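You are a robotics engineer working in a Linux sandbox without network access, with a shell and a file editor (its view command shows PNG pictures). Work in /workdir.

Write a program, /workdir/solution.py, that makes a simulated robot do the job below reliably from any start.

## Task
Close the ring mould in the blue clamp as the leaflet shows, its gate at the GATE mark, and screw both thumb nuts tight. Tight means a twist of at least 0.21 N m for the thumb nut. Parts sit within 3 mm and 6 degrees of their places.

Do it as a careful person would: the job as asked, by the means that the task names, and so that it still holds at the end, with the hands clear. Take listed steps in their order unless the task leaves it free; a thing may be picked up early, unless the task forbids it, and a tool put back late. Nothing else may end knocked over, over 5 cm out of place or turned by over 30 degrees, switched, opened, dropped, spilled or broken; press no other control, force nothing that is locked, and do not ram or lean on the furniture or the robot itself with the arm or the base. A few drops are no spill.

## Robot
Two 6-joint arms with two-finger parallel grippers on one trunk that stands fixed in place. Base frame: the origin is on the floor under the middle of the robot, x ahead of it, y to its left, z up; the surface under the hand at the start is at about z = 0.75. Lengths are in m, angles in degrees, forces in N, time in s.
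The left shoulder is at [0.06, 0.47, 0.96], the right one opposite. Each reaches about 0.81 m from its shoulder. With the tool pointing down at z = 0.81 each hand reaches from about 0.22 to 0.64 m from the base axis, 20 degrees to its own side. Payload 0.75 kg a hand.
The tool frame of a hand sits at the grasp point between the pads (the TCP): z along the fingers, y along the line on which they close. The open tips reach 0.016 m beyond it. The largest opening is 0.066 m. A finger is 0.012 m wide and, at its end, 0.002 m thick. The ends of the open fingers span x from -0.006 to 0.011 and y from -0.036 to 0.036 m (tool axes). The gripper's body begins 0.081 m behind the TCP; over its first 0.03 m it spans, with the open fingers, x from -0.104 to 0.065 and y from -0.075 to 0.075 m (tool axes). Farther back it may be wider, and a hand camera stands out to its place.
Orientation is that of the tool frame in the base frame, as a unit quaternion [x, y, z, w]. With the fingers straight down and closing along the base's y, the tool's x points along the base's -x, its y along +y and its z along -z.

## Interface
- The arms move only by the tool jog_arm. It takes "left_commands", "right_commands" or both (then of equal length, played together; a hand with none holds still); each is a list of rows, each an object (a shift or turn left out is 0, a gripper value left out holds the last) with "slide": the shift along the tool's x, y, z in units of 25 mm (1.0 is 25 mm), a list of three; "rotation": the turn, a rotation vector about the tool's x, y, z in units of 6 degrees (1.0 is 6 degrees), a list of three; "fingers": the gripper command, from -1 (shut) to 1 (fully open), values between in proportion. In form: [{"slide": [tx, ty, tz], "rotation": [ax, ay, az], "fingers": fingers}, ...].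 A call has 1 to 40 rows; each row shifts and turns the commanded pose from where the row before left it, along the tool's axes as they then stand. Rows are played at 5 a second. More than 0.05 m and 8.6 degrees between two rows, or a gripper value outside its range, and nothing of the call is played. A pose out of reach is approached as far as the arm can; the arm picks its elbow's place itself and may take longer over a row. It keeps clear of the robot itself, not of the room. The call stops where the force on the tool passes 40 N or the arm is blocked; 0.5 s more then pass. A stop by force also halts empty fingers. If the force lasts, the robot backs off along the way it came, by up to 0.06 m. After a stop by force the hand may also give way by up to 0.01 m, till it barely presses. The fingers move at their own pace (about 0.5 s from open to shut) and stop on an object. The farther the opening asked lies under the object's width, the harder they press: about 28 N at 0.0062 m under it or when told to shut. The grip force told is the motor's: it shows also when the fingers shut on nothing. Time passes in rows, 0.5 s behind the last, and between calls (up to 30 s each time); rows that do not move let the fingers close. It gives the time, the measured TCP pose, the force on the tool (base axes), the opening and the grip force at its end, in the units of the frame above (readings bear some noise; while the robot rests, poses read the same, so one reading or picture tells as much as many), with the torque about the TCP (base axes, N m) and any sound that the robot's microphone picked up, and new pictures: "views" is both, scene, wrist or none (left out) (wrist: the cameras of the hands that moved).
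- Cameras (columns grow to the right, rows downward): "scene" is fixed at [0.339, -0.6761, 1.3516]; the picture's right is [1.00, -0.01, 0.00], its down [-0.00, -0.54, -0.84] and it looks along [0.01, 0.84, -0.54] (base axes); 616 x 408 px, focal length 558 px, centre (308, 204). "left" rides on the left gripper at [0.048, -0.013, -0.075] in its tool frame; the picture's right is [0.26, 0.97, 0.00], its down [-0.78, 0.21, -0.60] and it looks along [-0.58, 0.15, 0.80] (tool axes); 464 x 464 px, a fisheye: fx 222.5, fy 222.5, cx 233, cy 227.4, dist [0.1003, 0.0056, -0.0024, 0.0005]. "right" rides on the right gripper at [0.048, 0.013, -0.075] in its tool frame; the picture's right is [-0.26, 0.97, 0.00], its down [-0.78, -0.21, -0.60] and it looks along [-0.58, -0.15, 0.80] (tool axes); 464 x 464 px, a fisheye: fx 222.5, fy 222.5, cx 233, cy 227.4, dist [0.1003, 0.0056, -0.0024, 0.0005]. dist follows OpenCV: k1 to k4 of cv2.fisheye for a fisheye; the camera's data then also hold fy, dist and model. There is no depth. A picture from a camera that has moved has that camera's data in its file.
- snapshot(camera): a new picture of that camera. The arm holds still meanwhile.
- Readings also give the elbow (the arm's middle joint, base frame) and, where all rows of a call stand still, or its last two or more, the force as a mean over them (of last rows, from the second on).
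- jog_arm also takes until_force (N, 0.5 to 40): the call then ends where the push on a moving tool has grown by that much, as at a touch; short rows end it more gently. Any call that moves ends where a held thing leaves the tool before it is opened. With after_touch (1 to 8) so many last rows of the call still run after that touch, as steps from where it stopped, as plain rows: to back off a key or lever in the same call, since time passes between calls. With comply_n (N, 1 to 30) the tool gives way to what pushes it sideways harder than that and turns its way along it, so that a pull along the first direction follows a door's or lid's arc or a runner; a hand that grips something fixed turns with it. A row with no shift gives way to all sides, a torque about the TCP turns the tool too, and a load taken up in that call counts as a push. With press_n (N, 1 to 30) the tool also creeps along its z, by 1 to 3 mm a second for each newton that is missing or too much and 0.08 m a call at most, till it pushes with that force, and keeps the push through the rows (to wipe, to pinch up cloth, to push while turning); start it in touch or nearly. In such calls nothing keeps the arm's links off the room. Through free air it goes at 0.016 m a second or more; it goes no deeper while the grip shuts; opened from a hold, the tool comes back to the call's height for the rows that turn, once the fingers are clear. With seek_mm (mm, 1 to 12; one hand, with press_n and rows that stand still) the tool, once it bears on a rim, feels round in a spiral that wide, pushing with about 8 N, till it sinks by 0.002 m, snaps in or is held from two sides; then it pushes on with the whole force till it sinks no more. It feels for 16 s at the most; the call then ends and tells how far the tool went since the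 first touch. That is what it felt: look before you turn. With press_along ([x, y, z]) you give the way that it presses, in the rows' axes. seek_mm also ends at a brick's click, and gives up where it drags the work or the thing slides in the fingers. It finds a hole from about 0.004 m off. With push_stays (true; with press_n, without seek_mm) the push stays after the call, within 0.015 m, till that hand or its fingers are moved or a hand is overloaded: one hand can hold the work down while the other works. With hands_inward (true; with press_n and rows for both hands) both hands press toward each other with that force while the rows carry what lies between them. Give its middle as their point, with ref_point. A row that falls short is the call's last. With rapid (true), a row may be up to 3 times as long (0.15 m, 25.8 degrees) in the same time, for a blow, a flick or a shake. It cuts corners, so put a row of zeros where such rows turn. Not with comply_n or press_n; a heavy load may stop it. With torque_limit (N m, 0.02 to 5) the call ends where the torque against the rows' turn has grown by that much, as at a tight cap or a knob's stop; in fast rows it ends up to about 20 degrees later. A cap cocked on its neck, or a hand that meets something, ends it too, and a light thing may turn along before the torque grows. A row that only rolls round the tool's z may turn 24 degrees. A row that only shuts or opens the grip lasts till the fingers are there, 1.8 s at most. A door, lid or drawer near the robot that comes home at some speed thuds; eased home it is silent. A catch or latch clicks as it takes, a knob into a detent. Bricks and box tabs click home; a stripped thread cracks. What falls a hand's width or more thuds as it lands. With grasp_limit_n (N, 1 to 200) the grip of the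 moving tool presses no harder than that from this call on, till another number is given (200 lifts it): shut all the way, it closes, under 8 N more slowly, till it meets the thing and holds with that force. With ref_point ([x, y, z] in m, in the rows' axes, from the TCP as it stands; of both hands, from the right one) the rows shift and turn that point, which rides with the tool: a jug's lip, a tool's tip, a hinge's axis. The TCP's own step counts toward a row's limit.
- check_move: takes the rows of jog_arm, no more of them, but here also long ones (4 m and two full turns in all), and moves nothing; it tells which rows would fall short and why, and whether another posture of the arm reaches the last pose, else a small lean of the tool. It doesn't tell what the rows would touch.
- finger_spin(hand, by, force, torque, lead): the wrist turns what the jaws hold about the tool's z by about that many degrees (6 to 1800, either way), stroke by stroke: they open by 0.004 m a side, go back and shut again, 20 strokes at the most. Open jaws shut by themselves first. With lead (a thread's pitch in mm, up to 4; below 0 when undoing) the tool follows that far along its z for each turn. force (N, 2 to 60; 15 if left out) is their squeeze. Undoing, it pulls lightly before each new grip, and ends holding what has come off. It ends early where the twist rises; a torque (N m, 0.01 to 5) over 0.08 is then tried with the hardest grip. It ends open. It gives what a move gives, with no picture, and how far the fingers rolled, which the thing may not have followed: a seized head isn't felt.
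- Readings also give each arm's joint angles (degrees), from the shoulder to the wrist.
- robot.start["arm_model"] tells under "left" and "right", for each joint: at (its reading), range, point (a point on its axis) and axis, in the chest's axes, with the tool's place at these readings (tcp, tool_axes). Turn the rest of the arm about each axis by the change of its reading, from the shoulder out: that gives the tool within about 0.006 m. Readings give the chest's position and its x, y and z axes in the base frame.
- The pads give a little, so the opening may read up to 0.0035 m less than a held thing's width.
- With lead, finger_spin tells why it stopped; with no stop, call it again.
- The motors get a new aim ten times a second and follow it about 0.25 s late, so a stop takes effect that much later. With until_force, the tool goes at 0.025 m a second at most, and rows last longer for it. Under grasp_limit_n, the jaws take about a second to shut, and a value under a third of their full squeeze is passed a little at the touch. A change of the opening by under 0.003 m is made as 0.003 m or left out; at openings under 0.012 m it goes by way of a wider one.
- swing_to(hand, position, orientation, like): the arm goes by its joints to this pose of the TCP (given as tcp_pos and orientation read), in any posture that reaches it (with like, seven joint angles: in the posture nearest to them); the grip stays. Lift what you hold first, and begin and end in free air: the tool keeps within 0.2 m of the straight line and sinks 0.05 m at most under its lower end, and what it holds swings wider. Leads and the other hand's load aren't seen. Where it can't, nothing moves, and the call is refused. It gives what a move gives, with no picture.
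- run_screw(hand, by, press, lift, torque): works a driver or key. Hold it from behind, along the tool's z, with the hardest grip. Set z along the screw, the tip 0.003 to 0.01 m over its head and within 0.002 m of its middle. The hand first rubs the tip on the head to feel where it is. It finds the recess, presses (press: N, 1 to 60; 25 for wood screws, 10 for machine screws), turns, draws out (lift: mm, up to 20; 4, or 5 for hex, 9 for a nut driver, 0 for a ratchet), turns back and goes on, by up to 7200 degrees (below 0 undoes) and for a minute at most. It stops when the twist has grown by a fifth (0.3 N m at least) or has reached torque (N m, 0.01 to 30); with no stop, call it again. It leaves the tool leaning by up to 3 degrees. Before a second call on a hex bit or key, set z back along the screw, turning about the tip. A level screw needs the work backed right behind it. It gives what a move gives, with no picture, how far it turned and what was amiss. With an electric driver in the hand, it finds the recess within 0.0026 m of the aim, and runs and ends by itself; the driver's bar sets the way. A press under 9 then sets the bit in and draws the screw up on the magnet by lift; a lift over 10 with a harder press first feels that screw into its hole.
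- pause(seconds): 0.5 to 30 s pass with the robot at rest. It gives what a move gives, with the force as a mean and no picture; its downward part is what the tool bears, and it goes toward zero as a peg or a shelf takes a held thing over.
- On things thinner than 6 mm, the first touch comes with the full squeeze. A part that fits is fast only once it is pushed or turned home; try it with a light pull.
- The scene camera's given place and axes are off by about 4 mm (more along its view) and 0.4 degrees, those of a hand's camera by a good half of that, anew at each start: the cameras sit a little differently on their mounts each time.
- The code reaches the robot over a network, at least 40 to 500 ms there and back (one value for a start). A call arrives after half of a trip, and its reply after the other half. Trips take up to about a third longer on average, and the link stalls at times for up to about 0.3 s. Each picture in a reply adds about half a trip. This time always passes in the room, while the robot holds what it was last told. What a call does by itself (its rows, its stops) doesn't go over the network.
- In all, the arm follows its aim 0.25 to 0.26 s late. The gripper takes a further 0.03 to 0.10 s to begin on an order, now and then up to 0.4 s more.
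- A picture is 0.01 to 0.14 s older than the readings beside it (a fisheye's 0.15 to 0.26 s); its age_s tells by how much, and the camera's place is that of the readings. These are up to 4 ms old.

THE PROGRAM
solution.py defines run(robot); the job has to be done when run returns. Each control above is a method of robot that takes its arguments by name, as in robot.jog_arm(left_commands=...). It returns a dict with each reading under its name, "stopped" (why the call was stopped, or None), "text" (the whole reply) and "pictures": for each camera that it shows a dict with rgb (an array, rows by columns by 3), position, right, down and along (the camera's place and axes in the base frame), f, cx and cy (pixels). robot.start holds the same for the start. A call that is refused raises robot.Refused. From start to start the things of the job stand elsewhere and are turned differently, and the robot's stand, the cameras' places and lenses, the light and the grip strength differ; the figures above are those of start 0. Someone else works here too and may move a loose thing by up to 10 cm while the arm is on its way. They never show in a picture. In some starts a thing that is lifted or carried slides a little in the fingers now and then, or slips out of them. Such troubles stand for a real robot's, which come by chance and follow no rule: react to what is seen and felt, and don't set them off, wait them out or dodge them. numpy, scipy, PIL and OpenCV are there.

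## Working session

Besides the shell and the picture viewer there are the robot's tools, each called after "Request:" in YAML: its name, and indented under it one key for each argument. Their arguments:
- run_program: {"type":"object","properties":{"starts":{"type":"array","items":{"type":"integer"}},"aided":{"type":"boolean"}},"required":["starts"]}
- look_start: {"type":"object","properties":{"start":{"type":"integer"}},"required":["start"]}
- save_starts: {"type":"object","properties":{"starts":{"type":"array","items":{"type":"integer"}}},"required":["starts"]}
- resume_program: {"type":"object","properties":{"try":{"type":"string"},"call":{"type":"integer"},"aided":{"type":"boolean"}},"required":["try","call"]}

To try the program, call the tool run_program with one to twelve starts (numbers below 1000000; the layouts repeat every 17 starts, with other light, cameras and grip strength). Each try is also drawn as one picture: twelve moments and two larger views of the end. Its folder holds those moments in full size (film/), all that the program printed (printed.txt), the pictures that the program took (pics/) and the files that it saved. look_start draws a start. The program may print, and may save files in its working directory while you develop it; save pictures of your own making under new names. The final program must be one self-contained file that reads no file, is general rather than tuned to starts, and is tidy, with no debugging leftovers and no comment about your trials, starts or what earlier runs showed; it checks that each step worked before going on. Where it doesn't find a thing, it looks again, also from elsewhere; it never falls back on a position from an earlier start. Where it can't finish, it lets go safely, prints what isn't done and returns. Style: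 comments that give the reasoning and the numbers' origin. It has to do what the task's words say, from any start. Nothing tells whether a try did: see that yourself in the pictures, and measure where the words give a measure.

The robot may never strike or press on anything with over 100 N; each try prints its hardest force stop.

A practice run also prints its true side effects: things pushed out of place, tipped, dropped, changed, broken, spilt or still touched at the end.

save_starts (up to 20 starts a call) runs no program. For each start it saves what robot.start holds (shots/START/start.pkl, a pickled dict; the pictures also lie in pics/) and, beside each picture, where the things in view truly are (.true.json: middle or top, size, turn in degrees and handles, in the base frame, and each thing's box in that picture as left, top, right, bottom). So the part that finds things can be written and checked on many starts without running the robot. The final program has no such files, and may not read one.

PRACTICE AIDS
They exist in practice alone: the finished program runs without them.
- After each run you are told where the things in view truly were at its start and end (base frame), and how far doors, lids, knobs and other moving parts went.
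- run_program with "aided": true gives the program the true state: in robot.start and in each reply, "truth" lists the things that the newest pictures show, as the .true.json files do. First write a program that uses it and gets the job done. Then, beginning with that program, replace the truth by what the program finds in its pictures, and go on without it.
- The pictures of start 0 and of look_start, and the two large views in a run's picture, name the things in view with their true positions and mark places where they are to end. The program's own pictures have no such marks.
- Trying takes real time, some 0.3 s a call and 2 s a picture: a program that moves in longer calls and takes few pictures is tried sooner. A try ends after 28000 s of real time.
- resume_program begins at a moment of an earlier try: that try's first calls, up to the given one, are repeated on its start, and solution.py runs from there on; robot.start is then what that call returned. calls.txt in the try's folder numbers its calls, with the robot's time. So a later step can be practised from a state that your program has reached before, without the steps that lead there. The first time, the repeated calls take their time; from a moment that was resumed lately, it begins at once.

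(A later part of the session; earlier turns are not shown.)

```bash
cd /workdir; ls; ls dev dev/src; wc -l dev/src/*; cat dev/build.sh
```

```text
dev
layouts.py
pics
runs
shots
solution.py
start0
dev:
an1.py
an2.py
an3.py
an4.py
an5.py
an6.py
base0.py
build.sh
cal.py
calfing.py
calpose.py
core0.py
exp.py
fing.pkl
hook.py
kin0.py
mont.py
plan_view.py
poses.pkl
rp.py
src

dev/src:
10_geometry.py
20_parts.py
30_vision.py
40_arm.py
50_plan.py
60_job.py
  174 dev/src/10_geometry.py
   73 dev/src/20_parts.py
  209 dev/src/30_vision.py
  153 dev/src/40_arm.py
  110 dev/src/50_plan.py
  187 dev/src/60_job.py
  906 total
#!/bin/bash
# build.sh [extra files]: solution.py = src/* + extras
cd /workdir; cat dev/src/*.py > solution.py; for f in "$@"; do cat dev/$f >> solution.py; done; python3 -m py_compile solution.py && rm -rf __pycache__
```

```bash
cd /workdir; cat dev/src/10_geometry.py dev/src/20_parts.py
```

```text
"""Close the ring mould in its clamp and tighten both thumb nuts."""
import itertools
from types import SimpleNamespace

import cv2
import numpy as np
from numpy.linalg import inv, norm
from scipy.optimize import least_squares
from scipy.spatial import ConvexHull, cKDTree
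from scipy.spatial.transform import Rotation

MM = 1e-3
DEG = np.pi / 180
TABLE = 0.75
X, Y, Z = np.eye(3)


class Trouble(Exception):
    """A step did not work; the text says what was seen or felt."""


# ---------------------------------------------------------------- poses

def frame(position=(0, 0, 0), rotation=(0, 0, 0)):
    """A 4 x 4 pose from a position and a rotation vector or matrix."""
    pose = np.eye(4)
    rotation = np.asarray(rotation, float)
    pose[:3, :3] = rotation if rotation.ndim == 2 else cv2.Rodrigues(rotation)[0]
    pose[:3, 3] = position
    return pose


def turn(axis, angle):
    return frame(rotation=axis * angle)


def carry(pose, points):
    return np.asarray(points) @ pose[:3, :3].T + pose[:3, 3]


def rotvec(pose):
    return Rotation.from_matrix(pose[:3, :3]).as_rotvec()


def raised(pose, height):
    return frame(Z * height) @ pose


def yaw_of(pose):
    return np.arctan2(pose[1, 0], pose[0, 0])


def level(pose):
    """The same place and heading, without any tilt."""
    return frame(pose[:3, 3], Z * yaw_of(pose))


def tilt_of(pose):
    return np.arccos(min(pose[2, 2], 1.0))


def apart(a, b):
    """Horizontal distance between two poses."""
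    return norm((a - b)[:2, 3])


def ring(count):
    angle = (np.arange(count) + 0.5) * 2 * np.pi / count
    return np.c_[np.cos(angle), np.sin(angle), 0 * angle]


def between(a, b, step):
    count = max(2, int(norm(b - a) / step))
    return a + (np.arange(count)[:, None] + 0.5) / count * (b - a)


# ---------------------------------------------------------------- shapes
# Sizes are given in mm. edges() yields what an eye sees of a shape, as
# (points, direction along the edge, direction into the shape, is silhouette).

class Box:
    def __init__(self, length, width, z0, z1):
        self.low = np.array([-length / 2, -width / 2, z0]) * MM
        self.high = np.array([length / 2, width / 2, z1]) * MM

    def edges(self, eye, step):
        ends = self.low, self.high
        for a, i, j in itertools.product(range(3), (0, 1), (0, 1)):
            b, c = (a + 1) % 3, (a + 2) % 3
            faces = [(eye[k] - ends[e][k]) * (2 * e - 1) > 0 for k, e in ((b, i), (c, j))]
            if any(faces):
                line = np.array(ends)
                line[:, b], line[:, c] = ends[i][b], ends[j][c]
                inward = np.zeros(3)
                inward[b], inward[c] = 1 - 2 * i, 1 - 2 * j
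                yield between(*line, step), np.eye(3)[a], inward, not all(faces)

    def hides(self, eye, points):
        ray = points - eye
        ray[abs(ray) < 1e-9] = 1e-9
        t = np.stack([(self.low + SKIN - eye) / ray, (self.high - SKIN - eye) / ray])
        enter, leave = t.min(0).max(1), t.max(0).min(1)
        return (enter < leave) & (enter < 1) & (leave > 0)

    def outside(self, points):
        """Distance from the footprint, below 0 within it."""
        over = abs(points[..., :2]) - self.high[:2]
        return norm(np.maximum(over, 0), axis=-1) + np.minimum(over.max(-1), 0)

    def surface(self):
        axes = [np.linspace(a, b, 2 + int((b - a) / (5 * MM))) for a, b in zip(self.low, self.high)]
        return np.array(list(itertools.product(axes[0], axes[1], axes[2][[0, -1]])))


class Rod:
    def __init__(self, diameter, z0, z1, x=0, y=0):
        self.radius = diameter / 2 * MM
        self.ends = np.array([z0, z1]) * MM
        self.centre = np.array([x, y, 0]) * MM

    def edges(self, eye, step):
        out = ring(max(12, int(2 * np.pi * self.radius / step)))
        eye = eye - self.centre
        near = out @ eye > self.radius
        for z, side in zip(self.ends, (-1, 1)):
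            face = (eye[2] - z) * side > 0
            for arc, silhouette in ((out[near], not face), (out[~near & face], True)):
                yield self.centre + self.radius * arc + z * Z, np.cross(Z, arc), -arc - side * Z, silhouette
        if norm(eye[:2]) > 1.05 * self.radius:
            for side in (-1, 1):
                angle = np.arctan2(eye[1], eye[0]) + side * np.arccos(self.radius / norm(eye[:2]))
                flank = np.array([np.cos(angle), np.sin(angle), 0])
                yield self.centre + self.radius * flank + between(*np.outer(self.ends, Z), step), Z, -flank, True

    def hides(self, eye, points):
        ray, eye = points - eye, eye - self.centre
        ray[abs(ray) < 1e-9] = 1e-9
        a, b = (ray[:, :2] ** 2).sum(1), ray[:, :2] @ eye[:2]
        root = np.sqrt(np.maximum(b * b - a * (eye[:2] @ eye[:2] - (self.radius - SKIN) ** 2), 0))
        t = (self.ends + [SKIN, -SKIN] - eye[2])[:, None] / ray[:, 2]
        enter, leave = np.maximum((-b - root) / a, t.min(0)), np.minimum((root - b) / a, t.max(0))
        return (enter < leave) & (enter < 1) & (leave > 0)

    def outside(self, points):
        return norm((points - self.centre)[..., :2], axis=-1) - self.radius

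    def surface(self):
        heights = np.linspace(*self.ends, 2 + int(np.ptp(self.ends) / (8 * MM)))
        return np.vstack([self.centre + self.radius * ring(12) + z * Z for z in heights])


class Rim:
    """The mouth of a hole in an upper face."""

    def __init__(self, diameter, z, x=0, y=0):
        self.radius, self.centre = diameter / 2 * MM, np.array([x, y, z]) * MM

    def edges(self, eye, step):
        if eye[2] > self.centre[2]:
            out = ring(max(12, int(2 * np.pi * self.radius / step)))
            yield self.centre + self.radius * out, np.cross(Z, out), out, False


class Line:
    """A straight stretch of silhouette, with a point on its solid side."""

    def __init__(self, a, b, inside):
        self.a, self.b, self.inside = a, b, inside

    def edges(self, eye, step):
        yield between(self.a, self.b, step), self.b - self.a, self.inside - self.a, True


SKIN = 0.2 * MM  # keeps a shape from hiding its own edges


# ---------------------------------------------------------------- the things
# All sizes were measured on the parts, in pictures rectified with a calibrated camera.
# A part's origin is the middle of its underside; the gate end of the clamp and halves is -y.

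class Part:
    def __init__(self, name, solids, lines=(), hue=None, turns=1, mark=(), pinch=0):
        self.name, self.solids, self.lines, self.hue = name, list(solids), list(lines), hue
        self.turns = turns  # how many headings look alike
        self.mark = np.array(mark, float) * MM  # spots (x, y) that tell the gate end
        self.pinch = pinch * MM  # the height of the fingertips over the underside, when it is held
        self.pose = None  # in the base frame, while it is known
        if solids:
            self.round = isinstance(solids[0], Rod)
            self.clouds = [solid.surface() for solid in solids]
            body = self.clouds[0]
            self.height = body[:, 2].max() + body[:, 2].min()  # chamfers are alike at both ends
            self.radius = norm(body[:, :2], axis=1).max()
            self.width = 2 * (self.radius if self.round else solids[0].high[:2].min())


ROUND = 24
STUDS = (-55, 55)
PIN_HOLES = (-14, -25), (14, -25)
CORE_HOLE = 0, 12


def make_parts():
    def twice(*args, **more):
        return [Part(*args, **more), Part(*args, **more)]

    pegs = [Rod(6, 12, 19, i * x, j * y) for x, y in ((27.5, 29.5), (19, 40)) for i in (-1, 1) for j in (-1, 1)]
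    return SimpleNamespace(
        clamp=Part("clamp", [Box(140, 110, 0, 12)] + [Rod(8, 12, 76, x) for x in STUDS] + pegs, hue="blue",
                   mark=list(itertools.product(range(-11, 12), (-50, -48.5, -47)))),
        pink=Part("pink half", [Box(48, 73, 0, 16)],
                  [Rim(8.5, 16, *hole) for hole in PIN_HOLES] + [Rim(24.3, 16, *CORE_HOLE)], "pink",
                  mark=PIN_HOLES, pinch=8),
        yellow=Part("yellow half", [Box(48, 73, 0, 16)], hue="yellow", mark=[(0, -24), (-1, -22), (1, -22)], pinch=6),
        plate=Part("pressure plate", [Box(140, 48, 0, 8)], [Rim(9.3, 8, x) for x in STUDS], "steel", 2, pinch=2.5),
        rest=Part("plate rest", [Box(82, 60, 0, 12)]),
        board=Part("fittings board", [Box(120, 130, 0, 12)], hue="wood", turns=2),
        core=Part("brass core", [Rod(18, 1, 19)], hue="brass", turns=ROUND, pinch=13),
        pins=twice("locating pin", [Rod(8, 1, 19)], hue="steel", turns=ROUND, pinch=13),
        spacers=twice("spacer", [Rod(20, 0, 10)], [Rim(9.4, 10)], "black", ROUND, pinch=3.5),
        nuts=twice("thumb nut", [Rod(30, 0, 16)], [Rim(8.6, 16)], "brass", ROUND, pinch=6))


# One finger, in tool axes (mm), y counted outward from its pad; triangulated from the hand cameras.
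TIP_FRONT, TIP_BACK = np.array([8.04, 0.22, 16.38]) * MM, np.array([-1.38, 0.06, 16.07]) * MM
HEEL, KNUCKLE = np.array([-24.46, 6.49, -48.22]) * MM, np.array([19.63, 24.35, -37.82]) * MM
TIP_THICKNESS = 2.43 * MM * Y
TIPS = np.array([3.3, 0, 16.2]) * MM  # midway between the ends of the two pads
FINGER = [np.array([TIP_FRONT, TIP_BACK, TIP_FRONT + TIP_THICKNESS, TIP_BACK + TIP_THICKNESS,
                    HEEL, KNUCKLE, HEEL + 19 * MM * Y, KNUCKLE - 19 * MM * Y]),
          np.array([(25.5 + 11 * c, y, -48 + 11 * s) for c, s, _ in ring(12) for y in (5.5, 26)]) * MM,
          np.array(list(itertools.product((-24, 32), (6.5, 30), (-50, -81)))) * MM]
BODY = np.array(list(itertools.product((-104, 65), (-75, 75), (-81, -140)))) * MM  # from the task's figures
FULL_OPENING = 66 * MM


def on_finger(points, side, opening):
    return (points + opening / 2 * Y) * [1, side, 1]


def finger_edges(opening):
    """The stretches of both fingers' outline that stand out against the table."""
    stretches = ((TIP_FRONT, TIP_BACK, 0.2, 0.8), (TIP_BACK, HEEL, 0.05, 0.9),
                 (TIP_FRONT + TIP_THICKNESS, KNUCKLE, 0.05, 0.7))
    inside = np.array([4, 8, -20]) * MM
    return Part("fingers", [], [Line(*on_finger(np.array([a + s * (b - a), a + t * (b - a), inside]), side, opening))
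                                for side in (-1, 1) for a, b, s, t in stretches], "black")
```

```bash
cd /workdir; cat dev/src/30_vision.py
```

```text
# ---------------------------------------------------------------- seeing

class View:
    """A picture of a hand camera; `eye` is the camera's pose, `mount` its pose in the tool."""

    def __init__(self, picture, tool, mount, opening):
        self.picture, self.tool, self.opening, self.hues = picture, tool, opening, {}
        self.set_mount(mount)
        # The grey table fills most of every picture and serves as the white point.
        rgb = picture["rgb"].astype(np.float32)
        soft = cv2.GaussianBlur(rgb, (0, 0), 1)
        grey = (self.free > 0) & (np.ptp(soft, axis=2) < 0.25 * soft.max(2)) & (soft.max(2) > 50)
        self.rgb = rgb / np.median(soft[grey] if grey.any() else soft[self.free > 0], axis=0)
        r, g, b = np.moveaxis(self.rgb, 2, 0)
        self.tones = np.dstack([(r + g + b) / 3, r - g, (r + g) / 2 - b])

    def set_mount(self, mount):
        """Place the camera, and mask the fingers and the dark rim of the fisheye."""
        self.eye = self.tool @ mount
        row, column = np.indices(self.picture["rgb"].shape[:2])
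        free = ((np.hypot(column - self.picture["cx"], row - self.picture["cy"]) < 255) & (row < 400)).astype(np.uint8)
        self.lens_area = free.copy()
        share = np.linspace(0, 1, 7)[:, None, None, None]
        for side, hull in itertools.product((-1, 1), FINGER):
            filled = (hull[:, None] * share + hull[None] * (1 - share)).reshape(-1, 3)
            pixels = self.project(carry(self.tool, on_finger(filled, side, self.opening)))
            cv2.fillConvexPoly(free, cv2.convexHull(np.round(pixels).astype(np.int32)), 0)
        self.free = cv2.erode(free, np.ones((5, 5), np.uint8), borderValue=0)

    def project(self, points):
        picture, p = self.picture, carry(inv(self.eye), points)
        off_axis = np.hypot(p[..., 0], p[..., 1]) + 1e-12
        angle = np.arctan2(off_axis, p[..., 2])
        scale = angle * np.polyval([*picture["dist"][::-1], 1], np.minimum(angle, 1.6) ** 2) / off_axis
        # The camera's data count from the pixels' corners, arrays from their middles.
        return p[..., :2] * scale[..., None] * [picture["f"], picture["fy"]] + [picture["cx"] - 0.5, picture["cy"] - 0.5]

    def hue(self, name):
        """How much each pixel looks like that material, from 0 to 1."""
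        if not self.hues:
            soft = cv2.GaussianBlur(self.rgb, (0, 0), 0.8)
            r, g, b = np.moveaxis(soft / (soft.sum(2, keepdims=True) + 0.1), 2, 0)
            light = soft.mean(2)
            self.hues = {"blue": ramp(b - r, 0.05, 0.15),
                         "pink": ramp(r - g, 0.05, 0.11) * ramp(b - g, -0.05, -0.01),
                         "yellow": ramp(g - b, 0.12, 0.2),
                         "brass": ramp(g - b, 0.06, 0.12),
                         "wood": ramp(g - b, 0.03, 0.07) * ramp(r - b, 0.04, 0.1),
                         "steel": ramp(np.ptp([r, g, b], axis=0), 0.14, 0.07) * ramp(light, 0.3, 0.5),
                         "black": ramp(light, 0.6, 0.4)}
        return self.hues[name]


def ramp(value, none, full):
    return np.clip((value - none) / (full - none), 0, 1)


def sample(image, pixels, mode=cv2.INTER_LINEAR):
    flat = pixels.ndim == 2
    pixels = (pixels[None] if flat else pixels).astype(np.float32)
    values = cv2.remap(image, pixels[..., 0], pixels[..., 1], mode)
    return values[0] if flat else values


def outline(view, part, pose, others):
    """Points on the part's visible edges: in space, in the picture, and their outward normals there."""
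    eye = carry(inv(pose), view.eye[:3, 3])
    step = 2.5 * norm(eye) / view.picture["f"]
    edges = [edge for shape in part.solids[:1] + part.lines for edge in shape.edges(eye, step)]
    local, along, inward = (np.vstack([np.broadcast_to(e[k], e[0].shape) for e in edges]) for k in range(3))
    number = np.concatenate([np.full(len(e[0]), i) for i, e in enumerate(edges)])
    silhouette = np.array([e[3] for e in edges])[number]
    points = carry(pose, local)
    pixels = view.project(points)
    free = view.free if part.solids else view.lens_area
    seen = sample(free, pixels, cv2.INTER_NEAREST) > 0
    for other, its_pose in [(part, pose)] + [(o, o.pose) for o in others if o is not part]:
        back = inv(its_pose)
        for solid in other.solids:
            seen &= ~solid.hides(carry(back, view.eye[:3, 3]), carry(back, points))
    normals = (view.project(carry(pose, local + along * 1e-4)) - pixels) @ [[0, 1], [-1, 0]]
    normals /= norm(normals, axis=1, keepdims=True) + 1e-12
    normals[((view.project(carry(pose, local + inward * 1e-4)) - pixels) * normals).sum(1) > 0] *= -1
    o = SimpleNamespace(points=points[seen], pixels=pixels[seen], normals=normals[seen], free=free,
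                        silhouette=silhouette[seen], share=seen[silhouette].mean(), sharp=np.ones(seen.sum(), bool))
    # Two parallel edges less than 3 px apart blur into one, which lies at neither.
    i, j = cKDTree(o.pixels).query_pairs(4, output_type="ndarray").T
    merged = ((number[seen][i] != number[seen][j]) & (o.silhouette[i] | o.silhouette[j])
              & (abs((o.normals[i] * o.normals[j]).sum(1)) > 0.7)
              & (abs(((o.pixels[i] - o.pixels[j]) * o.normals[i]).sum(1)) < 3)
              & (norm(o.points[i] - o.points[j], axis=1) > 2 * step))
    o.sharp[i[merged]] = o.sharp[j[merged]] = False
    return o


def find_edges(view, o, reach, hue):
    """All edges within `reach` px along each outline point's normal: their offsets, and a merit of 0 to 1."""
    offsets = np.arange(-reach - 1.5, reach + 1.51, 0.5)
    pixels = o.pixels[:, None] + o.normals[:, None] * offsets[:, None]
    along = (o.normals @ [[0, 1], [-1, 0]])[:, None]
    profile = sum(sample(view.tones, pixels + k * along, cv2.INTER_CUBIC) for k in (-1, 0, 1)) / 3
    contrast = norm(profile[:, 4:] - profile[:, :-4], axis=2)
    before, here, after = contrast[:, :-2], contrast[:, 1:-1], contrast[:, 2:]
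    peak = (here >= before) & (here > after) & (sample(o.free, pixels[:, 3:-3], cv2.INTER_NEAREST) > 0)
    shift = np.clip(0.25 * (before - after) / np.minimum(before - 2 * here + after, -1e-6), -0.25, 0.25)
    merit = peak * ramp(here, 0.04, 0.2)  # grain alone makes contrasts of up to 0.04
    if hue not in ("steel", "brass"):  # bare metal mirrors what is around it; other colours end at the silhouette
        inside, outside = (sample(view.hue(hue), pixels[:, 3:-3] + k * o.normals[:, None]) for k in (-2, 2.5))
        merit *= np.where(o.silhouette[:, None], 0.08 + 0.92 * ramp(inside - outside, 0, 0.6), 1)
    return offsets[3:-3] + shift, merit


def moved(pose, pivot, change):
    """`pose` after a shift and turn given in the axes of `pivot`, about its origin."""
    return pivot @ frame(change[:3], change[3:]) @ inv(pivot) @ pose


def slopes(view, o, pivot):
    """How far each outline point moves along its normal (px) for each of the six changes."""
    shift = np.stack([((view.project(o.points + axis * 1e-5) - o.pixels) * o.normals).sum(1) / 1e-5
                      for axis in pivot[:3, :3].T], 1)
    return np.c_[shift, np.cross(carry(inv(pivot), o.points), shift)]


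def fit(sights, pose, pivot, doubt, others=(), reaches=(4, 3, 2, 2), change=np.zeros(6)):
    """Fit a part's edges to pictures; `sights` are (view, part) pairs that share the pose.

    `doubt` holds the prior's standard deviations (3 in mm, 3 in degrees) in the axes of `pivot`.
    The result has the pose, its information matrix, the share of the silhouette that is in
    sight, and the share of that which has an edge within a pixel.
    """
    prior = np.diag(1 / (np.array(doubt) * np.repeat([MM, DEG], 3)) ** 2)
    for reach in reaches:
        outlines = [(view, part, outline(view, part, moved(pose, pivot, change), others)) for view, part in sights]
        if min(len(o.points) for _, _, o in outlines) < 6:
            return SimpleNamespace(pose=pose, share=0, match=0)
        slope, offset, merit, silhouette, sharp = map(np.concatenate, zip(*[
            (slopes(view, o, pivot), *find_edges(view, o, reach, part.hue), o.silhouette, o.sharp)
            for view, part, o in outlines]))
        step = np.zeros(6)
        for scale in reach * np.array([1, 0.7, 0.5, 0.5, 0.35, 0.35]):  # stray edges lose their say by degrees
            miss = offset - (slope @ step)[:, None]
            trust = merit / (1 + (miss / scale) ** 2) ** 2 * (silhouette | (reach < 4))[:, None]
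            # An edge is good to half a pixel, two that have merged to a pixel and a half.
            trust /= np.maximum(trust.sum(1, keepdims=True), 1) * np.where(sharp, 0.5, 1.5)[:, None] ** 2
            information = slope.T @ (slope * trust.sum(1)[:, None])
            step = np.linalg.solve(information + prior, slope.T @ (trust * offset).sum(1) - prior @ change)
        change = change + step
    close = ((merit > 0.05) & (abs(miss) < np.where(sharp, 1, 2)[:, None])).any(1)
    return SimpleNamespace(pose=moved(pose, pivot, change), change=change, information=information,
                           share=outlines[0][2].share, match=(close & silhouette).sum() / max(silhouette.sum(), 1))


def edge_field(image, faint):
    """Edge directions as doubled angles (complex), of length 1 where the contrast is well over `faint`."""
    slope = cv2.Sobel(image, cv2.CV_32F, 1, 0) / 8 + 1j * cv2.Sobel(image, cv2.CV_32F, 0, 1) / 8
    return (slope ** 2).sum(2) / ((abs(slope) ** 2).sum(2) + faint ** 2)


def search(view, part, floor, centre, radius, yaw=None, count=3):
    """The likeliest poses of an upright part whose underside is at height `floor`, best first.

    The picture is mapped onto the plane of the part's upper face. There the face has its true
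    size and form, and is found by correlation with its outline and its colour.
    """
    cell = 1 * MM if part.round else 2 * MM
    def grid(half):
        steps = np.arange(-int(half / cell), int(half / cell) + 1) * cell
        return np.dstack([*np.meshgrid(steps, steps), np.zeros((len(steps),) * 2)])

    def correlate(image, kernel):
        return cv2.filter2D(image.astype(np.float32), -1, kernel.astype(np.float32), borderType=cv2.BORDER_CONSTANT)

    plane = grid(radius + part.radius + 4 * cell)
    pixels = view.project(plane + [centre[0], centre[1], floor + part.height])
    seen = sample(view.free, pixels, cv2.INTER_NEAREST)
    field = edge_field(sample(view.tones, pixels), 0.03) * cv2.erode(seen, np.ones((3, 3), np.uint8))
    colour = sample(view.hue(part.hue), pixels) * seen
    yaws = ([0] if part.round else np.arange(0, 180, 3) * DEG if yaw is None else yaw + np.arange(-8, 9, 2) * DEG)
    scores = []
    for angle in yaws:
        distance = part.solids[0].outside(carry(turn(Z, -angle), grid(part.radius + 3 * cell)))
        rows, columns = np.gradient(distance, cell)
        border = np.exp(-0.5 * (distance / (0.8 * cell)) ** 2)
        border, face = border / border.sum(), (distance < 0) / (distance < 0).sum()
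        normal = (columns + 1j * rows) ** 2 * border
        edges = correlate(field.real, normal.real) + correlate(field.imag, normal.imag)
        scores.append(edges / np.maximum(correlate(seen, border), 0.6)
                      * correlate(colour, face) / np.maximum(correlate(seen, face), 0.5))
    best, heading = np.max(scores, 0) * (norm(plane, axis=2) <= radius), np.argmax(scores, 0)
    found = []
    for _ in range(count):
        at = np.unravel_index(best.argmax(), best.shape)
        found.append((best[at], frame(plane[at] + [centre[0], centre[1], floor], Z * yaws[heading[at]])))
        best[norm(plane - plane[at], axis=2) < max(part.radius / 3, 5 * MM)] = 0
    return found


def mark_strength(view, part, pose):
    """How much the spots of the part's mark differ in brightness from its face; None if they are hidden."""
    def light(spots):
        pixels = view.project(carry(pose, np.c_[spots, np.full(len(spots), part.height)]))
        return sample(view.tones, pixels)[:, 0][sample(view.free, pixels, cv2.INTER_NEAREST) > 0]

    spots, face = light(part.mark), light(part.solids[0].surface()[:, :2] * 0.9)
    if len(spots) >= len(part.mark) / 2 and len(face):
        return abs(np.log((spots.mean() + 0.05) / (np.median(face) + 0.05)))
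```

```bash
cd /workdir; cat dev/src/40_arm.py dev/src/50_plan.py
```

```text
# ---------------------------------------------------------------- the arms
# Joints: waist, shoulder, elbow, forearm roll, wrist pitch, wrist roll; all 0 with the arm stretched upward.

JOINT_AXES = Z, Y, Y, Z, Y, Z
# The arm model's ranges with a reserve; the elbow also keeps off its straight position.
LOWEST = np.array([-160, -60, 14, -120, 15, -165]) * DEG
HIGHEST = np.array([160, 79, 150, 120, 120, 165]) * DEG
# How far a motor's aim leads its joint when that begins to slide: some 70 % of the measured
# values, since too much makes a correction overshoot and too little only takes another step.
FRICTION = np.array([0.24, 0.6, 0.36, 0.02, 0.08, 0.14]) * DEG
STIFFNESS = np.array([80, 80, 80, 20, 20, 5.0])  # N m per radian, from lag against force reading


class Arm:
    """One arm. Poses are those of the true tool: the readings, corrected by an offset for each joint."""

    def __init__(self, robot, side):
        self.robot, self.side = robot, side
        model = robot.start["arm_model"][side]
        point = np.array(model["point"])
        self.shoulder = point[1] + robot.start["chest position"]
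        self.links = norm(point[3] - point[1]), norm(point[5] - point[3]), norm(model["tcp"] - point[5])
        self.offset = np.zeros(6)
        self.bias = np.zeros(6)  # the lead of the aims that a load takes up
        self.held = self.grip = None  # the part in the fingers, and its pose in the tool
        self.read(robot.start)
        self.aim = self.joints.copy()
        picture = robot.start["pictures"][side]
        axes = Rotation.from_matrix(np.c_[picture["right"], picture["down"], picture["along"]]).as_matrix()
        self.mount = inv(self.tool) @ frame(picture["position"], axes)

    def forward(self, joints, jacobian=False):
        pose, axes, origins = frame(self.shoulder), [], []
        upper, lower, hand = self.links
        for angle, axis, length in zip(joints, JOINT_AXES, (0, upper, lower, 0, hand, 0)):
            axes.append(pose[:3, :3] @ axis)
            origins.append(pose[:3, 3])
            pose = pose @ turn(axis, angle) @ frame(Z * length)
        return np.cross(axes, pose[:3, 3] - np.array(origins)).T if jacobian else pose

    def inverse(self, pose):
        """Joint angles with the elbow up; the elbow is straight where the pose is out of reach."""
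        upper, lower, hand = self.links
        wrist = pose[:3, 3] - hand * pose[:3, 2] - self.shoulder
        waist = np.arctan2(wrist[1], wrist[0])
        elbow = np.arccos(np.clip((wrist @ wrist - upper ** 2 - lower ** 2) / (2 * upper * lower), -1, 1))
        shoulder = np.arccos(wrist[2] / norm(wrist)) - np.arctan2(lower * np.sin(elbow), upper + lower * np.cos(elbow))
        r = turn(Y, -shoulder - elbow) @ turn(Z, -waist) @ pose
        return np.array([waist, shoulder, elbow, np.arctan2(r[1, 2], r[0, 2]),
                         np.arccos(np.clip(r[2, 2], -1, 1)), np.arctan2(r[2, 1], -r[2, 0])])

    def joints_for(self, tool):
        return self.inverse(tool) - self.offset

    def reserve(self, tool):
        """The least angle that any joint has left to its limit at this pose."""
        joints = self.joints_for(tool)
        return np.minimum(joints - LOWEST, HIGHEST - joints).min()

    def read(self, reply):
        self.reply = reply
        self.opening = reply[self.side + "_opening"]
        self.joints = self.inverse(frame(reply[self.side + "_tcp_pos"],
                                         Rotation.from_quat(reply[self.side + "_orientation"]).as_matrix()))
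        self.tool = self.forward(self.joints + self.offset)
        if self.held:
            self.held.pose = self.tool @ self.grip

    def jog(self, rows, **options):
        self.read(self.robot.jog_arm(**{self.side + "_commands": rows}, **options))
        if self.reply["stopped"] or "out of reach" in self.reply["text"]:
            self.aim = self.joints.copy()  # the robot has dropped the pose it was told
            return False
        return True

    def play(self, aims):
        """Send the motors through these aims, a row for each unless that is over a row's limits."""
        rows, last = [], self.aim
        for aim in aims:
            step = inv(self.forward(last)) @ self.forward(aim)
            count = int(max(norm(step[:3, 3]) / 0.04, norm(rotvec(step)) / (7.5 * DEG))) + 1
            poses = [self.forward(joints) for joints in np.linspace(last, aim, count + 1)]
            for a, b in zip(poses, poses[1:]):
                step = inv(a) @ b
                rows.append({"slide": (step[:3, 3] / 0.025).tolist(), "rotation": (rotvec(step) / (6 * DEG)).tolist()})
            last = aim
        self.aim = last
        return all(self.jog(rows[i:i + 40]) for i in range(0, len(rows), 40))

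    def follow(self, path, force=None):
        """Lead the joints along `path`, each aim ahead by its friction; `force` is to act on the work.

        In free air (no force given) any lag beyond the friction is put down to the load.
        """
        lead = np.clip(self.aim - self.joints - self.bias, -FRICTION, FRICTION)
        push = 0 if force is None else self.forward(self.joints, True).T @ force / STIFFNESS
        aims, last = [], self.joints
        for joints in path:
            lead = np.clip(lead + 12 * (joints - last), -FRICTION, FRICTION)
            aims.append(joints + self.bias + lead + push)
            last = joints
        if len(aims) == 1:
            # The robot passes over changes of under a millimetre, so a small one goes by way of
            # a detour that stays within the shoulder's friction and moves nothing.
            aims.insert(0, aims[0] - np.eye(6)[1] * np.copysign(0.4 * DEG, lead[1]))
        done = self.play(aims)
        if force is None:
            lag = self.aim - self.joints - self.bias
            self.bias += lag - np.clip(lag, -FRICTION, FRICTION)
        return done

    def swing(self, tool):
        """Go by the joints, starting and ending gently."""
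        goal = self.joints_for(tool)
        length = max(norm((tool - self.tool)[:3, 3]) / 0.025, abs(goal - self.joints).max() / (5 * DEG))
        share = (1 - np.cos(np.linspace(0, np.pi, int(length) + 3)[1:, None])) / 2
        return self.follow(self.joints + share * (goal - self.joints))

    def line(self, tool, step=8 * MM, force=None):
        """Go straight to a pose whose orientation is about the present one."""
        shift = (self.tool - tool)[:3, 3]
        left = np.linspace(1, 0, int(norm(shift) / step) + 2)[1:]
        return self.follow([self.joints_for(frame(share * shift) @ tool) for share in left], force)

    def settle(self, tool, point=TIPS, across=0.4 * MM, height=1 * MM):
        """Bring `point` (in the tool) to where it lies at the pose `tool`; tell whether it got there."""
        for _ in range(8):
            error = carry(tool, point) - carry(self.tool, point)
            twist = norm(rotvec(tool @ inv(self.tool)))
            if norm(error[:2]) < across and abs(error[2]) < height and twist < 1 * DEG:
                return True
            if norm(error[:2]) < 1.5 * MM and abs(error[2]) < height and twist < 0.7 * DEG:
                # The wrist has next to no friction: it takes up the last millimetre, at a lean of 0.3 degrees.
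                lever = self.tool[:3, :3] @ (point + Z * self.links[2])
                lean = frame(rotation=np.cross(Z, error) / lever[2])
                wrist = frame(carry(self.tool, -Z * self.links[2]))
                self.follow([self.joints_for(wrist @ lean @ inv(wrist) @ self.tool)])
            else:
                self.line(tool)
        return False

    def relax(self):
        """Take all push off the work."""
        self.play([self.joints + self.bias])

    def fingers(self, opening):
        self.jog([{"fingers": float(np.clip(2 * opening / FULL_OPENING - 1, -1, 1))}, {}])

    def look(self):
        self.jog([{}], views="wrist")
        return View(self.reply["pictures"][self.side], self.tool, self.mount, self.opening)


# ---------------------------------------------------------------- choosing grasps

DOWN = frame(rotation=np.diag([-1.0, 1.0, -1.0]))  # fingers down; the camera is on the side of -x
FINGER_PLANES = [ConvexHull(hull).equations for hull in FINGER]
BODY_PLANES = ConvexHull(BODY).equations
ROOM_TO_GRASP, ROOM_TO_RELEASE = 12 * MM, 6 * MM  # how much wider than the part the fingers open
LIFT = 0.1  # the highest that a part is carried over the table: 24 mm over the studs


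def hand_gaps(tool, opening, obstacles):
    """The gap between the hand and the table, and between the hand and each solid near it."""
    corners = carry(tool, np.vstack([on_finger(np.vstack(FINGER), side, opening) for side in (-1, 1)] + [BODY]))
    gaps = [corners[:, 2].min() - TABLE]
    for part in obstacles:
        if apart(part.pose, tool) < part.radius + 0.17:
            local, to_tool = carry(inv(part.pose), corners), inv(tool) @ part.pose
            for solid, cloud in zip(part.solids, part.clouds):
                gap = np.maximum(solid.outside(local), local[:, 2] - cloud[:, 2].max()).min()
                points = carry(to_tool, cloud)
                folded = np.c_[points[:, 0], abs(points[:, 1]) - opening / 2, points[:, 2]]
                for where, planes in [(points, BODY_PLANES)] + [(folded, planes) for planes in FINGER_PLANES]:
                    gap = min(gap, (where @ planes[:, :3].T + planes[:, 3]).max(1).min())
                gaps.append(gap)
    return np.array(gaps)


def strain(arm, tool, rise):
    """How awkward a pose is for the arm, from which it also has to go up by `rise`; inf if it can't."""
    high = raised(tool, rise)
    if min(arm.reserve(tool), arm.reserve(high)) < 0:
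        return np.inf
    joints = arm.joints_for(high)
    return (max(0, 42 * DEG - joints[2]) / (20 * DEG)) ** 2 + 0.1 * (joints[5] / (90 * DEG)) ** 2


def easiest(arm, choices, opening, obstacles, rise):
    """Of (cost, tool pose, anything) choices the cheapest, counting strain and nearness to obstacles."""
    best = (np.inf, None, None)
    rated = [(cost + strain(arm, tool, rise), tool, extra) for cost, tool, extra in choices]
    for cost, tool, extra in sorted(rated, key=lambda choice: choice[0]):
        if cost >= best[0]:
            break
        gaps = hand_gaps(tool, opening, obstacles)
        cost += 3 * np.exp(-gaps / (2 * MM)).sum() if gaps.min() > -0.5 * MM else np.inf
        if cost < best[0]:
            best = cost, tool, extra
    return best


def likenesses(part, pose):
    return [pose @ turn(Z, 2 * np.pi * k / part.turns) for k in range(part.turns)]


def holds(part):
    """The ways to hold a part, as (cost, pose of the tool in the part).

    Leaning about the line of closing leaves the pads flat on the part, and each 10 degrees
    of it add some 30 mm to the arm's reach.
    """
    if part.round:
        headings, shifts = [0], [0]
    else:
        across = 0 if part.solids[0].high[0] > part.solids[0].high[1] else np.pi / 2
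        headings, shifts = across + np.arange(2 // part.turns) * np.pi, (-20, -10, 0, 10, 20)
    for heading, shift, lean in itertools.product(headings, shifts, (-20, -10, 0, 10, 20, 30, 40)):
        tips = frame([shift * MM, 0, part.pinch]) @ turn(Y, -lean * DEG) @ DOWN
        yield (lean / 22) ** 2 + (shift / 18) ** 2, turn(Z, heading) @ tips @ frame(-TIPS)


def ways_to_take(part, pose, hold):
    """Choices for easiest(). A box may be taken a little askew: the closing pads set it square."""
    tips = frame(carry(hold, TIPS))
    across = hold[:3, 1]
    skews = [(0, 0)] if part.turns != 2 else itertools.product((0, -10, 10), (0, -6, 6))
    for (skew, roll), likeness in itertools.product(skews, likenesses(part, pose)):
        askew = turn(Z, skew * DEG) @ turn(np.cross(across, Z), roll * DEG)
        yield (skew / 8) ** 2 + (roll / 4) ** 2, likeness @ tips @ askew @ inv(tips) @ hold, likeness


def plan_move(arm, part, sources, goals, obstacles):
    """The cheapest way for one arm to take the part from one of `sources` to one of `goals`."""
    best = SimpleNamespace(cost=np.inf)
    for cost, hold in sorted(holds(part), key=lambda way: way[0]):
        if cost >= best.cost:
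            break
        taking, tool, source = easiest(arm, [way for pose in sources for way in ways_to_take(part, pose, hold)],
                                       part.width + ROOM_TO_GRASP, obstacles, 0.05)
        if cost + taking < best.cost:
            putting, _, goal = easiest(arm, [(0, g @ hold, g) for pose in goals for g in likenesses(part, pose)],
                                       part.width + ROOM_TO_RELEASE, obstacles, TABLE + LIFT - goals[0][2, 3])
            if cost + taking + putting < best.cost:
                best = SimpleNamespace(cost=cost + taking + putting, arm=arm, tool=tool, source=source, goal=goal)
    return best


def viewpoint(arm, target, distance, roll=0, lean=0, sideways=0):
    """A pose that shows `target` in the upper half of the picture, where no finger is; angles in degrees.

    The outward lean is changed as far as the arm needs.
    """
    outward = turn(Z, np.arctan2(*(target - arm.shoulder)[1::-1]))
    in_tool = arm.mount[:3, 3] * [1, 0, 1] + distance * np.array([-np.sin(10 * DEG), 0, np.cos(10 * DEG)])
    for more in sorted(range(-30, 80, 3), key=abs):
        attitude = outward @ turn(X, sideways * DEG) @ turn(Y, -(lean + more) * DEG) @ turn(Z, roll * DEG) @ DOWN
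        tool = frame(target) @ attitude @ frame(-in_tool)
        if arm.reserve(tool) > 0 and arm.joints_for(tool)[2] > 30 * DEG:
            return tool
    raise Trouble("a place is too far away to be looked at")
```

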